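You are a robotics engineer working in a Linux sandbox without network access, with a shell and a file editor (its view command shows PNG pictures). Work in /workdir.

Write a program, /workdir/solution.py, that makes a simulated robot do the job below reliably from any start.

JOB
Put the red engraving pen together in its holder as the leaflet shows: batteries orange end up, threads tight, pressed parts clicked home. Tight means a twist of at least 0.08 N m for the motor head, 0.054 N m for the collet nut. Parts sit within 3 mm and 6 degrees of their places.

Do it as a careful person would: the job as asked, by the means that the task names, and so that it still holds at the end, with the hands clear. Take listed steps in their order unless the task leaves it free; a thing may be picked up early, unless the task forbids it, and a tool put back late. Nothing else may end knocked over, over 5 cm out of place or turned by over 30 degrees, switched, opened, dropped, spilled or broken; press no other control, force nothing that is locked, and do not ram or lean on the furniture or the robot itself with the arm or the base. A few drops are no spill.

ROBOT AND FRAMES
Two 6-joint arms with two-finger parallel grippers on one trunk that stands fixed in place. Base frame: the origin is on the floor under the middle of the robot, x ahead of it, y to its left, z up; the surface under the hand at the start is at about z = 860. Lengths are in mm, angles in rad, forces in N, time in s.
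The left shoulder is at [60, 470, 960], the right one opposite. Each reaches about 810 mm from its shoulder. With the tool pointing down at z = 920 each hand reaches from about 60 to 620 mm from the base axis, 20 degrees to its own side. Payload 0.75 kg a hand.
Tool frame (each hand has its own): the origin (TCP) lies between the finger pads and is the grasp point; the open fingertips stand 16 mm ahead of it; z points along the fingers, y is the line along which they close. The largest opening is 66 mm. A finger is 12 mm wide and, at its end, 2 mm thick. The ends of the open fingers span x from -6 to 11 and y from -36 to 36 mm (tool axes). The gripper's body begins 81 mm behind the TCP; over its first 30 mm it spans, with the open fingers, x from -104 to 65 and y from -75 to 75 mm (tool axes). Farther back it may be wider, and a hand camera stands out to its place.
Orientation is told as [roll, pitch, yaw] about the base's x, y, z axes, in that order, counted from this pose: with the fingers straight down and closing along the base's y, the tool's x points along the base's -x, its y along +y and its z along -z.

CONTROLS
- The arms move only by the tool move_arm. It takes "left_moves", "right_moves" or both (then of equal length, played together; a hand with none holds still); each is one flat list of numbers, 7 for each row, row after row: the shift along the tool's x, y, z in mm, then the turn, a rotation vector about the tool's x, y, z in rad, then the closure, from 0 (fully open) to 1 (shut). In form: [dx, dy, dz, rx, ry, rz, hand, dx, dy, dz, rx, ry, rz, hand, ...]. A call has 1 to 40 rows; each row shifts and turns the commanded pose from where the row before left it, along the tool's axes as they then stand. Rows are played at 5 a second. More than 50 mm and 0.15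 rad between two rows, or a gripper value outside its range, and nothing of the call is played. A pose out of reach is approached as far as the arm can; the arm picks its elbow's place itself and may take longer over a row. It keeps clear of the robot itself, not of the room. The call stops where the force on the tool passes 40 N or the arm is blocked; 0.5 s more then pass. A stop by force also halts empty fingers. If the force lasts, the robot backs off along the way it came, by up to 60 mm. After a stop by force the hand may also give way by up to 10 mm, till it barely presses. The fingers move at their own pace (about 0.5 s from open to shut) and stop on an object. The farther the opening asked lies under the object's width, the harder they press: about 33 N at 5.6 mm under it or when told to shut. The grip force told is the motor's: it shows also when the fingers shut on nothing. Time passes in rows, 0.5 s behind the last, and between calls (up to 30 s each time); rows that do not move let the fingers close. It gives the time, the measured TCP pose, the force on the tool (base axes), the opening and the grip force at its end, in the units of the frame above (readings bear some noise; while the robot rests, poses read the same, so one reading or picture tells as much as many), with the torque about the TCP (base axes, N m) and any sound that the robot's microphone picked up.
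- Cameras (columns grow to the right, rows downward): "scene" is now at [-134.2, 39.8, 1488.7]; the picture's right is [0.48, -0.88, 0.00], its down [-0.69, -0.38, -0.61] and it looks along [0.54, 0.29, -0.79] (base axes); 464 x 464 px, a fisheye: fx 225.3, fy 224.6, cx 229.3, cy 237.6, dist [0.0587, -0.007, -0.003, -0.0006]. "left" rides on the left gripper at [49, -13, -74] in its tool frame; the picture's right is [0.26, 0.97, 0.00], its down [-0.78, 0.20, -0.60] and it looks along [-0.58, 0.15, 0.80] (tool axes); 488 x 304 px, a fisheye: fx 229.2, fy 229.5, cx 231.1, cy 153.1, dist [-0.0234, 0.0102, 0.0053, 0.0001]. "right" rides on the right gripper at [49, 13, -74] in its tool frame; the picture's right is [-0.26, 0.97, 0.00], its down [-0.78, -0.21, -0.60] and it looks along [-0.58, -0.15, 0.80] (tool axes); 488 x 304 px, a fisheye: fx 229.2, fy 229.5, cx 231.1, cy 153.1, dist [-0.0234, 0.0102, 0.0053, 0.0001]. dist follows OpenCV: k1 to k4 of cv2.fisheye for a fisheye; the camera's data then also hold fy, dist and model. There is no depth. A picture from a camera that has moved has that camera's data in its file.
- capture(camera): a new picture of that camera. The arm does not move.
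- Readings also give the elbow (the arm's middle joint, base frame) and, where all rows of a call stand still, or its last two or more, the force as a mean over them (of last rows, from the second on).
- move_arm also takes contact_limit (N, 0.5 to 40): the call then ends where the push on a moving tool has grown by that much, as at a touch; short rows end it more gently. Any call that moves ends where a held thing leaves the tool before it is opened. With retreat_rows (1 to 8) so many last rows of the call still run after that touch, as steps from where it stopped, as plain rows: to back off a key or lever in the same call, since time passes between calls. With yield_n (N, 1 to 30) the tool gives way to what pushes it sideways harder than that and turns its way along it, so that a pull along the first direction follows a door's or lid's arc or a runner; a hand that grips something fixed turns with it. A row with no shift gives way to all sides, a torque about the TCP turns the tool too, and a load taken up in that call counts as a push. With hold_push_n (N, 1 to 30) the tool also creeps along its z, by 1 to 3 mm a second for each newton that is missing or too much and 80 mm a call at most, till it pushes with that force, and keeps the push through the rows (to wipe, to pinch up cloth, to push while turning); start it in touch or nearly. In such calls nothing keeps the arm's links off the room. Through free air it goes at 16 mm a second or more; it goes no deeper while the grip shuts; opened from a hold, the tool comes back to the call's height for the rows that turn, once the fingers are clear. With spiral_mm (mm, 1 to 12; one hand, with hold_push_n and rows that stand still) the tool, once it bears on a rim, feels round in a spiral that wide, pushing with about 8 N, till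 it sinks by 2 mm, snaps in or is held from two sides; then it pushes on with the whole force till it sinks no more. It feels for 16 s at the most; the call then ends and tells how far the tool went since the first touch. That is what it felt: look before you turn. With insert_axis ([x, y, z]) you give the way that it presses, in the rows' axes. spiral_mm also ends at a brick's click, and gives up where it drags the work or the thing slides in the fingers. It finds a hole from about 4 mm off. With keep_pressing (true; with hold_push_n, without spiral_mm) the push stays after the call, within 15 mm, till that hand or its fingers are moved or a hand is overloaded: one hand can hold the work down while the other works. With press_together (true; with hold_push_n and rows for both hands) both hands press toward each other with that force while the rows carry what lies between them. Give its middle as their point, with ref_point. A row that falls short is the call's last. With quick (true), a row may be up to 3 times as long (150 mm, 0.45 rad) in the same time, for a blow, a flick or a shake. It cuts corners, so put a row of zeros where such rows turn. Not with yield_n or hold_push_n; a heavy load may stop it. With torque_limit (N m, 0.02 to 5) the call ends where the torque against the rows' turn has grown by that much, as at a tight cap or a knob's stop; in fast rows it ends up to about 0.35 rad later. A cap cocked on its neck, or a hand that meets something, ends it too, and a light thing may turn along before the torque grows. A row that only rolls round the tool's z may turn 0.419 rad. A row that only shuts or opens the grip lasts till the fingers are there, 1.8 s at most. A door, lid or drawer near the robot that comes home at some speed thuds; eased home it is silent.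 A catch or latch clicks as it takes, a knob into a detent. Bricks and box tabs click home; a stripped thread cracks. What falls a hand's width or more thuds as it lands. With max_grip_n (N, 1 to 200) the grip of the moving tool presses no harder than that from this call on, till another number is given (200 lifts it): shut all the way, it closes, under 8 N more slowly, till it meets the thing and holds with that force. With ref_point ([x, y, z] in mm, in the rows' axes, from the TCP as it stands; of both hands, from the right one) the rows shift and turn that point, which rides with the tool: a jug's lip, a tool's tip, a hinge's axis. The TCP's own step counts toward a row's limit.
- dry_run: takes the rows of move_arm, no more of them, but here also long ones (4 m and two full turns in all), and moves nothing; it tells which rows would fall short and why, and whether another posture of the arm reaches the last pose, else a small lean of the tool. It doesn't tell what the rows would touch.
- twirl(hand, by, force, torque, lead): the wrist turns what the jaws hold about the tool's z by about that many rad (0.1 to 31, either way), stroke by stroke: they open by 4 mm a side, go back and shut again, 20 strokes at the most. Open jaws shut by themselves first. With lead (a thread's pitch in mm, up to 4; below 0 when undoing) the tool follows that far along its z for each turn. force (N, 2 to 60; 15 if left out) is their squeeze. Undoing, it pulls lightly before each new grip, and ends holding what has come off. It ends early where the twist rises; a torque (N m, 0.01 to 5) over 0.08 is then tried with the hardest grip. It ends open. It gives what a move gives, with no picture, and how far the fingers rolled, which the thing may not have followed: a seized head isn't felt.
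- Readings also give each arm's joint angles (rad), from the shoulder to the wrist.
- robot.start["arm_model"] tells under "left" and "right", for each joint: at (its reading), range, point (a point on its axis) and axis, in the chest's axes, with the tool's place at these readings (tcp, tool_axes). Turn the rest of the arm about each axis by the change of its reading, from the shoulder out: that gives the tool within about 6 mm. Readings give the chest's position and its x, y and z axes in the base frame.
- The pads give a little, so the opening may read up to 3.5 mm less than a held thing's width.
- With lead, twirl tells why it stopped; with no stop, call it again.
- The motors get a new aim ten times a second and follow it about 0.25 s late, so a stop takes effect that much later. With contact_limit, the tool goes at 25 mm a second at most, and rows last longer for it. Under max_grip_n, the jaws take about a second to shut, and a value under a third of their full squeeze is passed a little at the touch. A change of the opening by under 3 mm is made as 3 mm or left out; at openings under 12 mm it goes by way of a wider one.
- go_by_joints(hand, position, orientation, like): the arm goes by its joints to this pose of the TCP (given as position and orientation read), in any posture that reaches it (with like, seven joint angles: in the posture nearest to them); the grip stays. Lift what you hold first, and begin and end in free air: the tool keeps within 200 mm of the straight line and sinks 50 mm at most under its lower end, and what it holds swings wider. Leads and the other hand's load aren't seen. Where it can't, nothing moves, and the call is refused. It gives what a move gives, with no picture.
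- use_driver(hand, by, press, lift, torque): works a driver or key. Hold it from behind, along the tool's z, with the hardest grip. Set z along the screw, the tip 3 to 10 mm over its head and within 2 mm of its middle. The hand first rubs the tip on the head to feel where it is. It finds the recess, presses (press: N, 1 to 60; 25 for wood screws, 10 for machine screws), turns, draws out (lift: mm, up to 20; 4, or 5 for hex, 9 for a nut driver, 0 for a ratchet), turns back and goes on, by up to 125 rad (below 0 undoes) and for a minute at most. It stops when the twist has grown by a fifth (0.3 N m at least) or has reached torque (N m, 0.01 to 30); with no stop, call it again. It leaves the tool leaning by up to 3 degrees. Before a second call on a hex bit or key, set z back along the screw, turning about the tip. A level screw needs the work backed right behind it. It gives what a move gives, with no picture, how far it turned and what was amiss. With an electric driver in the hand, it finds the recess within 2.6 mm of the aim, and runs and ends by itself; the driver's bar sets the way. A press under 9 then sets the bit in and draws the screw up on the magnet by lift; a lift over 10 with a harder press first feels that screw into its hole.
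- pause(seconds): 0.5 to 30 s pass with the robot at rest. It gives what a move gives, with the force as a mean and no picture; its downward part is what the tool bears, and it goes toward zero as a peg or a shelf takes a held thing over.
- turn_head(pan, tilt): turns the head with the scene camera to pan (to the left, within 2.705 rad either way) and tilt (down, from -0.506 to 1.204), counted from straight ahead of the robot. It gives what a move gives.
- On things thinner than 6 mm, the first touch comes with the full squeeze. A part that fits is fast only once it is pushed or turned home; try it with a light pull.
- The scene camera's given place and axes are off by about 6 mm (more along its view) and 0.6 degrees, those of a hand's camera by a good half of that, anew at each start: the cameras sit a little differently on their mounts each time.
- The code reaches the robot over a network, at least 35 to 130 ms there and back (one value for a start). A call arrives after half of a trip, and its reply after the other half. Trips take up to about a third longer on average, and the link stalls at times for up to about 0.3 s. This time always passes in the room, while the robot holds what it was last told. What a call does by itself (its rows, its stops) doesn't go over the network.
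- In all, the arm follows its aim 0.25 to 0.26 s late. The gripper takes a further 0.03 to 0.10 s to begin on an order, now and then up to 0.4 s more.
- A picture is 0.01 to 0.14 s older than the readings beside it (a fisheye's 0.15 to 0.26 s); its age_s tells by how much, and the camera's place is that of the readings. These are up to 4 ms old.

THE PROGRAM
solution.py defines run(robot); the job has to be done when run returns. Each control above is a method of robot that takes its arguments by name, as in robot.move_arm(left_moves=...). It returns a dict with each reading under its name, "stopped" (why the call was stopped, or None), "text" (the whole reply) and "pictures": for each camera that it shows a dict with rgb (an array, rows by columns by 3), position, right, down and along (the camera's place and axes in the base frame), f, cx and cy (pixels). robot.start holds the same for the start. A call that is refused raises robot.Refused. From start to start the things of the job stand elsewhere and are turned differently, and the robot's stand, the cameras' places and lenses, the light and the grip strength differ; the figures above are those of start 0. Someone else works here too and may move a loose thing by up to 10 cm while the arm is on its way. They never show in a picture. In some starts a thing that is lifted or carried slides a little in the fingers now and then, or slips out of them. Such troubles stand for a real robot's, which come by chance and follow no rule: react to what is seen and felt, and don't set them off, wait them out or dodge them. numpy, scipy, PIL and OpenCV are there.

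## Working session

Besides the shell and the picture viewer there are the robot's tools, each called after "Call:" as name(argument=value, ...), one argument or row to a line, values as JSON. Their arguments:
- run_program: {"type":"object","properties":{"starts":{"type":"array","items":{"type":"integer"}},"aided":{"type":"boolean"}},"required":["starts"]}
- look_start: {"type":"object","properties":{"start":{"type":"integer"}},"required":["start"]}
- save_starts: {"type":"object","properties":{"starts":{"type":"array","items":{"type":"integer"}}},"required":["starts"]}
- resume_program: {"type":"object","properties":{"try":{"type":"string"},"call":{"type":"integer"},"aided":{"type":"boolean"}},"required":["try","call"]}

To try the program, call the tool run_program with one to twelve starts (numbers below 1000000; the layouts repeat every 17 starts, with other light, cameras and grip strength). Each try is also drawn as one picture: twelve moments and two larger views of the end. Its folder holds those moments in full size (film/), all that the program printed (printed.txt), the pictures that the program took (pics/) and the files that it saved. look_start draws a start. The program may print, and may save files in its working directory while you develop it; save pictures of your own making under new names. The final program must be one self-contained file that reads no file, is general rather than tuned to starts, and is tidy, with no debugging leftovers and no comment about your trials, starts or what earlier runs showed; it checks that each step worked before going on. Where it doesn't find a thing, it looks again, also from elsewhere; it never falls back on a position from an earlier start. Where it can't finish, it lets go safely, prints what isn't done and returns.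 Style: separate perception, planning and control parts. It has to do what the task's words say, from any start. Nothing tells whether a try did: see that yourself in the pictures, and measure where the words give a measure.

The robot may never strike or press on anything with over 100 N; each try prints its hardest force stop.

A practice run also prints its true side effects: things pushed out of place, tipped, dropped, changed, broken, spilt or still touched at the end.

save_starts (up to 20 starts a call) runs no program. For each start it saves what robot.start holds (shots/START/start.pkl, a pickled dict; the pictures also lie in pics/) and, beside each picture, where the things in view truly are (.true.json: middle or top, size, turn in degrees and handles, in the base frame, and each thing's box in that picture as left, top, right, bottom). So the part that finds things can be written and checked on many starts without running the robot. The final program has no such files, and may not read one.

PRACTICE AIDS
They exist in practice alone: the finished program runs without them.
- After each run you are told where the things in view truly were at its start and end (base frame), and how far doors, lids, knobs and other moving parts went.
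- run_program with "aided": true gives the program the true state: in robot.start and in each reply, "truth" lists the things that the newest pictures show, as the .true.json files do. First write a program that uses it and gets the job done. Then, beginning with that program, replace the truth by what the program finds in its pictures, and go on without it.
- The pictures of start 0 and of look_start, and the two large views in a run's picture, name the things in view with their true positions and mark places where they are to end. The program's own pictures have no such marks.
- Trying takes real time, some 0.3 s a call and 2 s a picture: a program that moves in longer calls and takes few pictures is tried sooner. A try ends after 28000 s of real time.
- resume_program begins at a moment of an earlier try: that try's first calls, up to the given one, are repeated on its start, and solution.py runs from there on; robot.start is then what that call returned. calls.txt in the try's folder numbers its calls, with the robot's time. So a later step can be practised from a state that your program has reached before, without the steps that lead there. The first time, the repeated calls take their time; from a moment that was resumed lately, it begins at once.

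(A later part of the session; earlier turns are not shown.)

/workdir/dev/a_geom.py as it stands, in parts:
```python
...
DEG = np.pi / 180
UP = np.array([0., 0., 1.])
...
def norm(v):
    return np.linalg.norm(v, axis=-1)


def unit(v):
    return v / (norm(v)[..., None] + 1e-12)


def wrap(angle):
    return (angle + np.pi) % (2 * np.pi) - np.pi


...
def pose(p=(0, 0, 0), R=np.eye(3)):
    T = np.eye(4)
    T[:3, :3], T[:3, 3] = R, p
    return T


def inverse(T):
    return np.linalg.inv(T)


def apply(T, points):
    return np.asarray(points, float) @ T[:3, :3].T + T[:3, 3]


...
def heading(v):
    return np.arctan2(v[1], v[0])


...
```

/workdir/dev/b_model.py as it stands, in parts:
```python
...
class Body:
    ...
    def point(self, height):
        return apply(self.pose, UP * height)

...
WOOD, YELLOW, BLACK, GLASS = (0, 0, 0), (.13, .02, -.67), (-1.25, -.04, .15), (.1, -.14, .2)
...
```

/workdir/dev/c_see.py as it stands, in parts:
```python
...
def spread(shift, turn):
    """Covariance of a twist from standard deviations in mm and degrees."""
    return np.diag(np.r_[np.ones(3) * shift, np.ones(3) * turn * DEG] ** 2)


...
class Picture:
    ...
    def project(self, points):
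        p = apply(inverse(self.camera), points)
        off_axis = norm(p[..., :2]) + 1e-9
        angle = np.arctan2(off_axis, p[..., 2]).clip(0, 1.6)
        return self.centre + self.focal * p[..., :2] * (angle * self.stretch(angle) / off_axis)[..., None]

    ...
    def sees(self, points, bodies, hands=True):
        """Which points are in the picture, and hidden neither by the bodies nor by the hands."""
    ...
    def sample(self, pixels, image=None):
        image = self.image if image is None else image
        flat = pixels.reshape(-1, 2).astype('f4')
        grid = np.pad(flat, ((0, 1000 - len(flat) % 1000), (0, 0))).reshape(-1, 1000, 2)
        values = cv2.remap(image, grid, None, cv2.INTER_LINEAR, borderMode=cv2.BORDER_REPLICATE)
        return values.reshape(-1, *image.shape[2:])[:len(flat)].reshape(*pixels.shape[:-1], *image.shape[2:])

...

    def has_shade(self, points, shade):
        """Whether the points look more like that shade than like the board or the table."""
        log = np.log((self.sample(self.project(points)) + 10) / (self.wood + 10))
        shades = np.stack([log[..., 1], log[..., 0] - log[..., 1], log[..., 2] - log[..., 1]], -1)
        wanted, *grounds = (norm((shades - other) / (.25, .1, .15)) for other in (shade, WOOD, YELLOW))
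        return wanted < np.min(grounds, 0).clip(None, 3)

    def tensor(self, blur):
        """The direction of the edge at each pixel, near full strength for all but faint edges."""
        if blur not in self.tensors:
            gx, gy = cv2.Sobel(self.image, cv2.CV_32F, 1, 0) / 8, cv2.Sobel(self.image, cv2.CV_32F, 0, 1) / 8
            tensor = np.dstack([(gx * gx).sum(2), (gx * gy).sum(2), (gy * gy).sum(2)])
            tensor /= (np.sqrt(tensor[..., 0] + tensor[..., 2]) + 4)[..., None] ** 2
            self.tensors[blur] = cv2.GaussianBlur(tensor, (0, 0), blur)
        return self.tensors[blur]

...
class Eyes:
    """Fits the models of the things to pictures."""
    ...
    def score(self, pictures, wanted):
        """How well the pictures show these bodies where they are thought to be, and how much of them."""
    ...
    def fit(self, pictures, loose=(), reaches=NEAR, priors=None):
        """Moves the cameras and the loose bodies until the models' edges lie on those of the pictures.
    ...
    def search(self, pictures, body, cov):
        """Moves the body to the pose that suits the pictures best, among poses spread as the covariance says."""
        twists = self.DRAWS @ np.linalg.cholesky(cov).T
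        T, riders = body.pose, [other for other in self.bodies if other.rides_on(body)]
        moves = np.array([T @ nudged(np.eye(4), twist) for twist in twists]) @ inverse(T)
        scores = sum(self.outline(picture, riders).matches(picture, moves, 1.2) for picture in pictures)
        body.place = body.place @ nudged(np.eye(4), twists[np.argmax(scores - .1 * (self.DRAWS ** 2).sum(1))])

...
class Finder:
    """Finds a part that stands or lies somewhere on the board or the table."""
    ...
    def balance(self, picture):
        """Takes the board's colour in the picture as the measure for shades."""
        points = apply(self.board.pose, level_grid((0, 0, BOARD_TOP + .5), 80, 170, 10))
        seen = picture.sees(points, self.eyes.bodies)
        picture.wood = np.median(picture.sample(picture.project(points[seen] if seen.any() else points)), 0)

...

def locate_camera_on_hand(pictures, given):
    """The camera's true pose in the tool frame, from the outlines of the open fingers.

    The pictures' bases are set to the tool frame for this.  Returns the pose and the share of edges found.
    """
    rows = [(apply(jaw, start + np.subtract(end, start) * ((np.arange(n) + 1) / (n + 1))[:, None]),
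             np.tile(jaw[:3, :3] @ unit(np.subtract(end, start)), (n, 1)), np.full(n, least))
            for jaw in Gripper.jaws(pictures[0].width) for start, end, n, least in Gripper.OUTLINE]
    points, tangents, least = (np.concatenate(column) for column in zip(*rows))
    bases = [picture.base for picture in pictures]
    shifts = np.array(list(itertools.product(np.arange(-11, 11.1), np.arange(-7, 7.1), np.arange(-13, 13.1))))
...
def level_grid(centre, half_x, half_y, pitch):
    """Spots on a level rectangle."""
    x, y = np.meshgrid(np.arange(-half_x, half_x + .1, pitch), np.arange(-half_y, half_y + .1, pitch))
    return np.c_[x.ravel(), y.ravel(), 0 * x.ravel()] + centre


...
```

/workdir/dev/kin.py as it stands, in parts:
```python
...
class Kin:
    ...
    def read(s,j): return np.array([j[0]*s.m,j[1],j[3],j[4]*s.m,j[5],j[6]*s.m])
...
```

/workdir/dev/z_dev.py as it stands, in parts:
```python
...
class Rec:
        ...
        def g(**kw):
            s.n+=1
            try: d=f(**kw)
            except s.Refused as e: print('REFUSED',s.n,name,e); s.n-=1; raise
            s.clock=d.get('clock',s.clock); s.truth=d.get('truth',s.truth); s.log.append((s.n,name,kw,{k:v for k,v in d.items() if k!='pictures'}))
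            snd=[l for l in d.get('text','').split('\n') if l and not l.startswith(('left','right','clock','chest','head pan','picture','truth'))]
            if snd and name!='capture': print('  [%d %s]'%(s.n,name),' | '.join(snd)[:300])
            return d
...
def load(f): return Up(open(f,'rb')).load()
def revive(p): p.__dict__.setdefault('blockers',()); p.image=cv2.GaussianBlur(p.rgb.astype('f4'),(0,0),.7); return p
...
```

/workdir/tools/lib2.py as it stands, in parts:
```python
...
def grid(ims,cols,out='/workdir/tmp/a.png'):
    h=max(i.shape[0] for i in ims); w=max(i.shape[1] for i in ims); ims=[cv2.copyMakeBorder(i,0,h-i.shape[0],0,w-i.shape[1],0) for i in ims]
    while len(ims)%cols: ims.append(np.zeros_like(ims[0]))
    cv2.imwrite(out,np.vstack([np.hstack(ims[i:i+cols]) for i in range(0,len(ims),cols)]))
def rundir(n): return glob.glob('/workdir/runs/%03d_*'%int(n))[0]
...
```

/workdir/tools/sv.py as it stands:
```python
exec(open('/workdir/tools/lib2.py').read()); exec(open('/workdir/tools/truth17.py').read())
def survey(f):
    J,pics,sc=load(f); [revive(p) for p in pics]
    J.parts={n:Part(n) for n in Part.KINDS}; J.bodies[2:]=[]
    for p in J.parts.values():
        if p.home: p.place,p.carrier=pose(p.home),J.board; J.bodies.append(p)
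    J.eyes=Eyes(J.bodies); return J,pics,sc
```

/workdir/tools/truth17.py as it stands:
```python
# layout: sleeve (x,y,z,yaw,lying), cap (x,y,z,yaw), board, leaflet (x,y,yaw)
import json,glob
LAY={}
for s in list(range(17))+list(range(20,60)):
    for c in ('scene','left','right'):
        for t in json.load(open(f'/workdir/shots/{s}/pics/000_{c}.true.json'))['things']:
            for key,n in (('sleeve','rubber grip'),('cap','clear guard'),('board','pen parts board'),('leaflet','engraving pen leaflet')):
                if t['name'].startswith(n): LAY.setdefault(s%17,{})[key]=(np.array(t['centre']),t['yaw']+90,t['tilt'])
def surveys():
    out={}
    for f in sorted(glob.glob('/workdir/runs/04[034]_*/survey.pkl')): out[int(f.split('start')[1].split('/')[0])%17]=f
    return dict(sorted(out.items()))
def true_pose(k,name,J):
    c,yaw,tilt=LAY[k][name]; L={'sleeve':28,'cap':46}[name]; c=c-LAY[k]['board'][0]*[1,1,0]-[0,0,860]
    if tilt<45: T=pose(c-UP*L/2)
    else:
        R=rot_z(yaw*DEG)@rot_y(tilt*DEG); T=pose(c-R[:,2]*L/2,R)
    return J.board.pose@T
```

View /workdir/tmp/a.png

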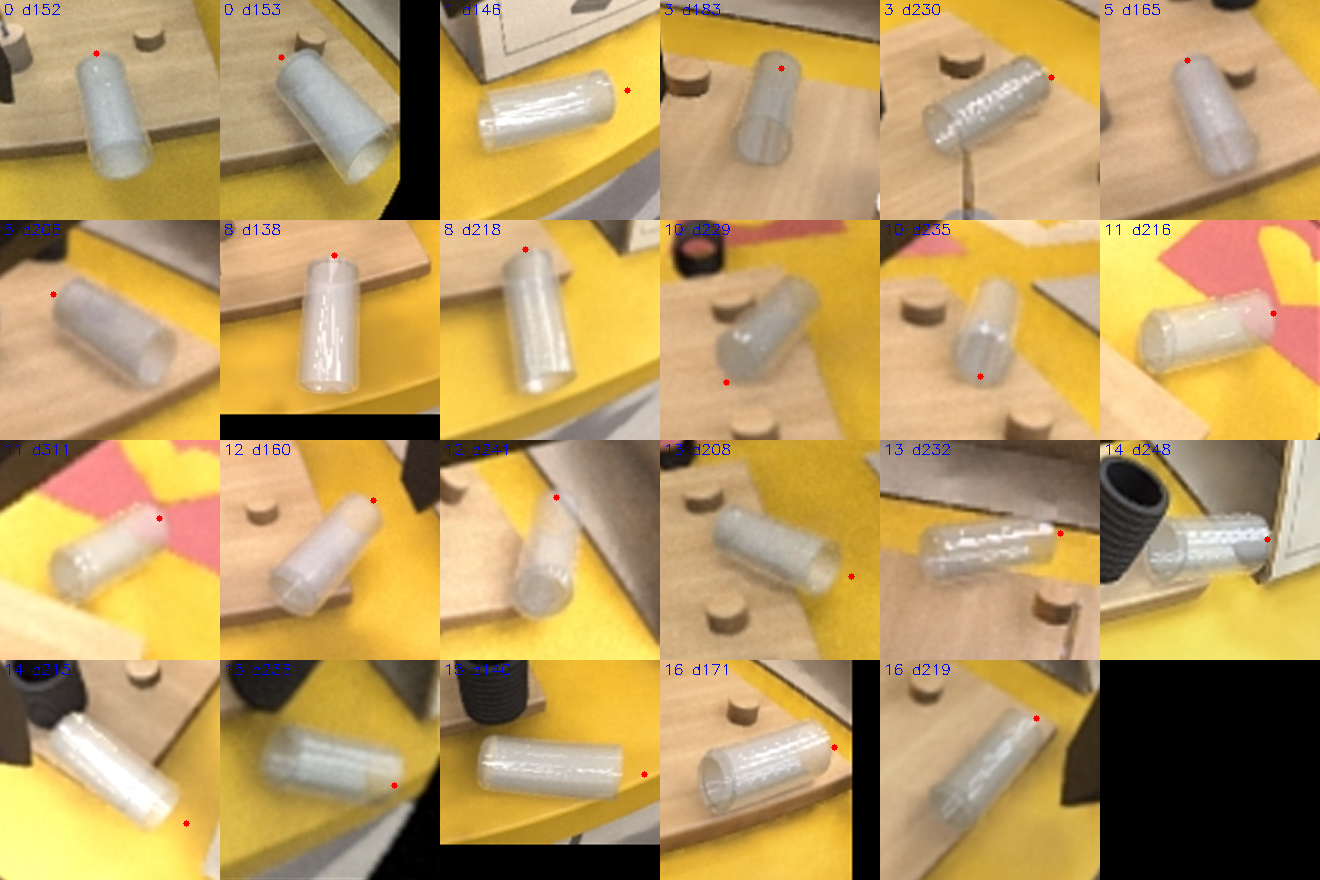

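```bash
cd /workdir && python - <<'E'
s=open('dev/c_see.py').read()
old=s[s.index("    def has_shade(self"):s.index("    def tensor(self")]
new='''    def shades(self, points):
        log = np.log((self.sample(self.project(points)) + 10) / (self.wood + 10))
        return np.stack([log[..., 1], log[..., 0] - log[..., 1], log[..., 2] - log[..., 1]], -1)

    def has_shade(self, points, shade):
        """Whether the points look more like that shade than like the board or the table."""
        shades = self.shades(points)
        wanted, *grounds = (norm((shades - other) / (.25, .1, .15)) for other in (shade, WOOD, YELLOW))
        return wanted < np.min(grounds, 0).clip(None, 3)

'''
s=s.replace(old,new)
old="\n\ndef locate_camera_on_hand"
new='''
    def upside_down(self, pictures, cap):
        """Evidence, in standard errors, that the clear cap's open end is where its model has the closed one.

        Through the open end one wall tints the ground, and two do so everywhere else.
        """
        axis, disc, evidence, weight = cap.pose[:3, 2], level_grid((0, 0, 0), 4.5, 4.5, 1.5) @ cap.pose[:3, :3].T, [0, 0], [0, 0]
        for picture, (k, way) in itertools.product(pictures, enumerate((-1, 1))):
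            end = cap.point(k * cap.length)
            facing = abs(unit(picture.eye - end) @ axis)
            reach = way * axis * (2 + 16 * facing / np.sqrt(1 - facing ** 2))
            patches = end + disc + np.array([-reach, 0 * reach, reach])[:, None]
            if norm(reach) < 30 and picture.sees(patches.reshape(-1, 3) + 2 * UP, self.eyes.bodies).mean() > .9:
                wall, mouth, ground = np.median(picture.shades(patches) @ (0, -1, 1), 1)
                trust = min(wall - ground, .5) ** 2 * (wall > ground) * min(facing * 2000 / norm(picture.eye - end), 4) ** 2
                evidence[k] += trust * np.clip((wall - mouth) / (wall - ground), -.2, .7)
                weight[k] += trust
        clearness = (np.array(evidence) + .1) / (np.array(weight) + .5)
        return (clearness[1] - clearness[0]) * np.sqrt(sum(weight)) / .3


def locate_camera_on_hand'''
s=s.replace(old,new)
open('dev/c_see.py','w').write(s)
E
cat > tmp/t13.py <<'E'
exec(open('/workdir/tools/sv.py').read())
found={**pickle.load(open('tmp/found0.pkl','rb')),**pickle.load(open('tmp/found1.pkl','rb'))}
G={0:0,1:1,3:1,5:0,8:0,10:0,11:1,12:1,13:1,14:1,15:1,16:1}
for k,f in surveys().items():
    J,pics,sc=survey(f); b=J.parts['cap']; b.place=found[k,'cap']; F=Finder(J.eyes,J.board); pics=[p for p in pics if J.eyes.score([p],None)[0]>.4]
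    s=J.parts['sleeve']; s.place=found[k,'sleeve']; J.bodies.append(s)
    for p in pics: F.balance(p)
    line='%2d %s %5.1f '%(k,G.get(k,'?'),F.upside_down(pics,b))+' '.join('%4.1f'%F.upside_down([p],b) for p in pics)
    Lf=J.leaflet; true=apply(J.board.pose,(LAY[k]['leaflet'][0]-LAY[k]['board'][0])*[1,1,0]); yaw=LAY[k]['leaflet'][1]-LAY[k]['board'][1]
    e=lambda:np.r_[(Lf.pose[:3,3]-true)[:2],wrap((heading(Lf.pose[:3,0])-heading(J.board.pose[:3,0]))-yaw*DEG)/DEG].round(1)
    e0=e(); ey=Eyes(J.bodies+[Lf]); c=spread((8,8,.01),(.01,.01,2)); pr={Lf:Lf.place}
    ey.search(pics,Lf,c); ey.fit(pics,[(Lf,c)],Eyes.NEAR,pr); print(line.ljust(64),e0,e(),'%.2f/%.0f'%ey.score(pics,[Lf]))
E
python tmp/t13.py
```

```text
 0 0   0.4  0.0  0.0 -0.2  0.1 -0.6  0.0  0.3  0.2  0.1  0.0     [ 4.4  2.4 -0.1] [ 3.8  0.  -0.5] 0.43/117
 1 1   0.6  0.0  0.0  0.5  0.0  0.0  0.0  0.3  0.4  0.0  0.0     [-1.5 -5.  -0.8] [-0.2 -0.  -0.6] 0.43/133
 2 ?  -0.9  0.0  0.0  0.3  0.0  0.0  0.0 -1.0 -0.3  0.9  0.0     [ 6.3  5.  -0.4] [ 3.5 -0.5 -0.7] 0.47/108
 3 1  -1.1 -0.2  0.0  0.0  0.2 -0.5  0.2  1.2  0.1 -1.6 -0.3     [ 198.3 1141.3  -17.4] [ 197.6 1141.   -17.5] 0.00/9
 4 ?  -1.0  0.5  0.0 -0.0 -1.3  0.0 -0.0 -1.9  0.4 -0.0  0.0     [ 3.7  2.2 -0. ] [5.9 0.1 0.1] 0.42/127
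 5 0   0.1  0.0  0.0 -0.1 -0.1 -0.3  0.0 -0.5  0.4 -0.4  0.5     [5.2 0.3 1.2] [ 4.8 -0.7  0.4] 0.42/119
 6 ?   0.3  0.0  0.0  0.0  0.0  0.7 -0.1  0.0                    [ 0.5 -3.9 -0.7] [ 4.4 -0.3 -0.2] 0.45/66
 7 ?   4.9  0.2  0.0  0.2  0.0  0.0  0.0  3.0  1.0  0.0  0.0     [-0.6 -5.1 -0.3] [ 4.   0.  -0.2] 0.47/98
 8 0  -0.8  0.0  0.0 -0.4  0.0  0.0 -0.5  0.0                    [7.1 2.4 0.7] [6.7 0.9 0.7] 0.46/92
 9 ?  -0.5  0.0 -0.1 -0.5 -0.1 -0.6  0.0 -0.2  0.3 -0.0  0.0     [ 0.8 -5.4 -0.3] [-1.3 -1.6 -0.5] 0.43/79
10 0   2.4 -1.2 -0.2  0.0  2.1  0.0  0.0  1.4  1.0  0.7  0.0     [5.5 3.8 0.3] [ 2.8  0.5 -0.8] 0.49/95
11 1  -1.8  0.0  0.9  0.0 -1.9  0.0  0.5 -0.9 -2.0 -1.1  0.0     [ 2.5 -1.5 -0.2] [ 5.4 -2.1 -0.2] 0.48/94
12 1   0.2  0.0  0.0  0.8  0.0  0.0  0.0  0.1 -0.3 -0.2  0.0     [5.2 2.  0. ] [ 1.4  0.2 -0.8] 0.46/90
13 1  -1.8 -0.3  0.2  0.0  0.1 -0.4  0.0 -0.4 -0.8 -0.4 -0.7     [ 3.5  0.7 -0.2] [ 5.2  0.1 -0. ] 0.44/92
14 1  -1.1  0.0  0.0 -0.1 -0.0  0.0  0.0 -0.2 -0.3  0.0  0.0     [ 5.  -1.3 -0.1] [ 5.   0.6 -0.1] 0.50/116
15 1   0.1  0.0  0.0  0.1  0.0  0.0  0.0  0.2  0.1  0.0  0.0     [ 5.8 -2.1 -0.2] [ 5.4  0.6 -0.2] 0.47/89
16 1  -1.8  0.0  0.0 -1.1  0.0 -0.4  0.0  0.7  0.1 -1.9  0.0     [ 3.7 -0.7  0.3] [5.3 0.4 0.3] 0.44/120
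```

```bash
cd /workdir && ls runs/038_*/v*.pkl runs/039_*/v*.pkl | sed 's/.*\///' | tr '\n' ' '; cat > tmp/t14.py <<'E'
exec(open('/workdir/tools/lib2.py').read())
ims=[]
fs=sorted(glob.glob('runs/038_*/v*.pkl'))[:3]+sorted(glob.glob('runs/039_*/v*.pkl'))[1:2]+sorted(glob.glob('runs/039_*/v*.pkl'))[-1:]
for f in fs:
    bs,_,pics=load(f); b=[x for x in bs if x.name=='cap'][0]; c=b.point(23)
    for p in pics:
        u=p.project(c); r=34*230/norm(p.eye-c); s=400/(2*r)
        M=np.array([[-s,0,200+s*u[0]],[0,-s,200+s*u[1]]]); im=cv2.warpAffine(p.rgb[:,:,::-1].copy(),M,(400,400),flags=cv2.INTER_CUBIC)
        for z,r in ((0,10),(46,10),(23,10)):
            side=unit(np.cross(b.pose[:3,2],p.eye-c))
            for sg in (-1,1):
                e=M@np.r_[p.project(b.point(z)+side*r*sg),1]; cv2.circle(im,(int(e[0]),int(e[1])),2,(0,0,255) if z==46 else (255,0,0),-1)
        cv2.putText(im,'%s d%.0f'%(f[-12:-4],norm(p.eye-c)),(3,14),0,.5,(255,0,0),1); ims.append(im)
grid(ims[:6],3)
E
python tmp/t14.py
```

```text
v0691_far.pkl v0694_pre.pkl v0702_shut1.pkl v0705_shut3.pkl v0708_shut6.pkl v0711_shut10.pkl v0714_shut15.pkl v0702_shut.pkl v0707_hover.pkl v0711_hover.pkl v0722_in.pkl v0726_in.pkl v0737_pushed.pkl v0743_free.pkl 
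```

View /workdir/tmp/a.png

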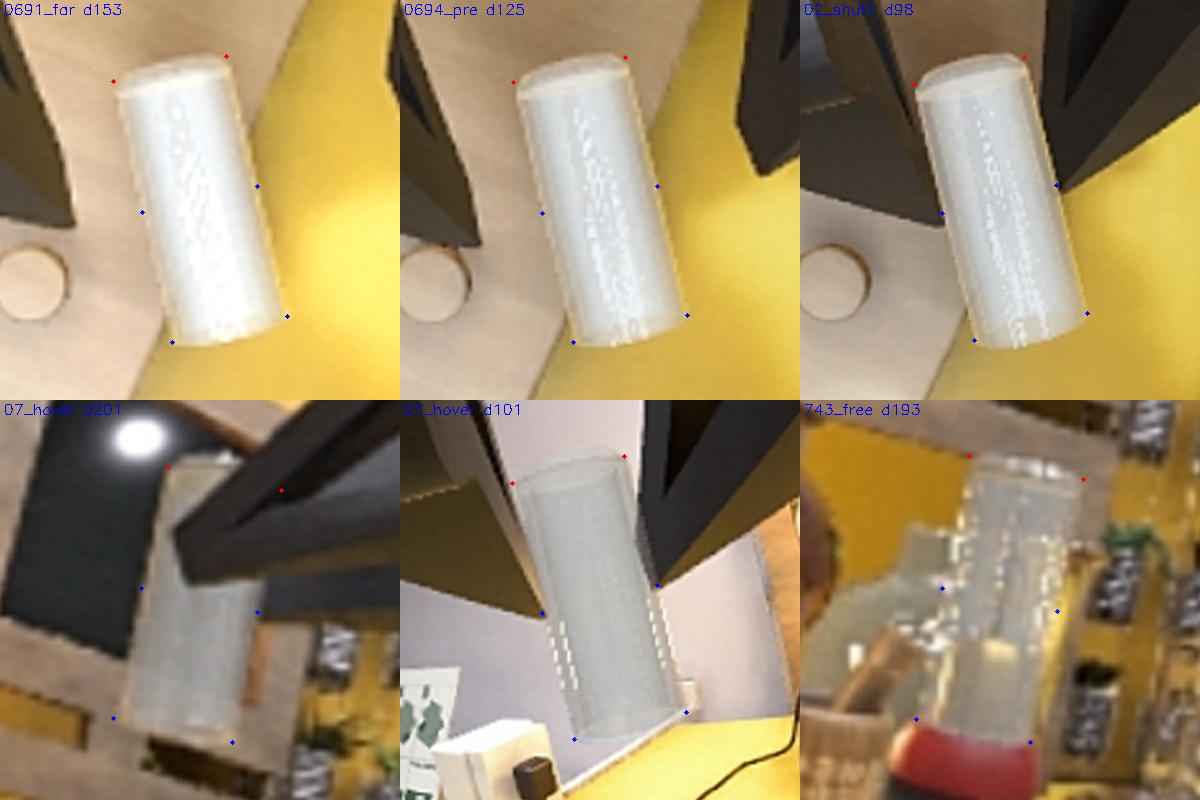

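```bash
cd /workdir && python - <<'E'
exec(open('/workdir/tools/lib2.py').read())
log=pickle.load(open(rundir(28)+'/log.pkl','rb'))
print([(n,d['right_grip_width'],d['right_position'][2]) for n,name,kw,d in log if 'right_grip_width' in d and name=='move_arm'])
print([k for k in log[0][3]]); 
log=pickle.load(open(rundir(39)+'/log.pkl','rb'))
print([d['text'] for n,name,kw,d in log if 'heard' in d.get('text','')][0][:120], [ (k,v) for n,name,kw,d in log if 'heard' in d.get('text','') for k,v in d.items() if 'hear' in k or 'sound' in k])
ims=[]
for f in sorted(glob.glob('runs/038_*/v*.pkl'))[:3]+sorted(glob.glob('runs/039_*/v*.pkl'))[1:2]:
    bs,_,pics=load(f); b=[x for x in bs if x.name=='cap'][0]; p=revive(pics[-1]); c=b.point(23); ax=b.pose[:3,2]; side=unit(np.cross(ax,p.eye-c))
    u=np.arange(-13,13.01,.25); z=np.arange(-8,54,.25)
    im=p.sample(p.project(b.point(0)+z[:,None,None]*ax+u[None,:,None]*side),p.rgb.astype('f4'))
    prof=im[(z>5)&(z<16)].mean(0); g=norm(prof[2:]-prof[:-2]); pk=[(u[i+1],round(float(g[i]))) for i in range(1,len(g)-1) if g[i]>g[i-1] and g[i]>=g[i+1] and g[i]>6]
    prof=im[:,abs(u)<2].mean(1); g=norm(prof[2:]-prof[:-2]); pz=[(z[i+1],round(float(g[i]))) for i in range(1,len(g)-1) if g[i]>g[i-1] and g[i]>=g[i+1] and g[i]>4 and not 8<z[i]<38]
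    e=apply(inverse(b.pose),p.eye); print('eye r %.0f z %.0f'%(norm(e[:2]),e[2]),[(float(a),b_) for a,b_ in pk],[(float(a),b_) for a,b_ in pz])
E
```

```text
[(360, 21.7, 881.6), (363, 21.7, 940.8), (372, 21.7, 1063.7), (376, 24.8, 1043.6), (380, 24.8, 1040.0), (381, 24.8, 1040.5), (382, 24.8, 1040.7), (383, 24.8, 1039.6), (384, 24.8, 1037.3), (385, 24.8, 1036.3), (386, 24.8, 1031.7), (387, 24.8, 1027.8), (388, 24.8, 1026.0), (389, 24.8, 1019.5), (390, 24.8, 1013.2), (391, 24.8, 1008.8)]
['stopped', 'text', 'clock', 'left_position', 'left_orientation', 'left_contact_force', 'left_mean force', 'left_torque', 'left_grip_width', 'left_grip_force', 'left_joint angles', 'left_elbow', 'right_position', 'right_orientation', 'right_contact_force', 'right_mean force', 'right_torque', 'right_grip_width', 'right_grip_force', 'right_joint angles', 'right_elbow', "right joints allow a turn about the tool's z of", 'chest position', 'chest axes', 'head pan, tilt', 'truth']
clock: 1029.3
left_position: [280.7, -6.3, 1043.2]
left_orientation: [0.078, -0.955, -0.843]
left_contact_force: [-1.1,  [('heard', 'snap')]
eye r 153 z 24 [(-10.0, 16), (-8.0, 14), (-6.25, 13), (-4.0, 10), (3.5, 9), (6.25, 14), (8.0, 18), (10.0, 26)] [(-1.75, 66), (1.5, 6), (42.5, 5), (44.75, 24), (47.25, 38), (49.25, 5)]
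eye r 125 z 23 [(-10.0, 19), (-9.0, 6), (-8.0, 15), (-6.25, 14), (-3.25, 22), (-2.0, 12), (0.75, 7), (3.0, 13), (6.75, 12), (8.25, 15), (10.0, 29)] [(-2.25, 57), (1.75, 13), (7.5, 4), (41.75, 5), (43.25, 4), (45.0, 32), (48.0, 54)]
eye r 98 z 24 [(-10.75, 6), (-10.0, 35), (-9.25, 11), (-8.0, 16), (-6.5, 15), (-3.25, 15), (-1.25, 11), (-0.25, 13), (0.5, 10), (1.5, 10), (2.5, 11), (4.25, 7), (6.5, 13), (7.75, 18), (9.25, 21), (10.0, 35)] [(-2.75, 49), (1.5, 6), (2.25, 21), (5.0, 4), (5.75, 7), (41.5, 9), (42.25, 6), (45.25, 36), (46.5, 12), (48.25, 79), (49.5, 5)]
eye r 101 z 28 [(-9.25, 34), (-8.0, 33), (-7.0, 40), (-6.25, 12), (5.0, 8), (6.75, 13), (7.5, 41), (8.25, 21), (9.75, 54)] [(-7.25, 7), (-6.75, 7), (-5.25, 18), (-3.75, 41), (-2.5, 21), (-1.25, 17), (2.25, 6), (42.75, 10), (43.75, 4), (46.5, 7), (47.75, 18)]
```

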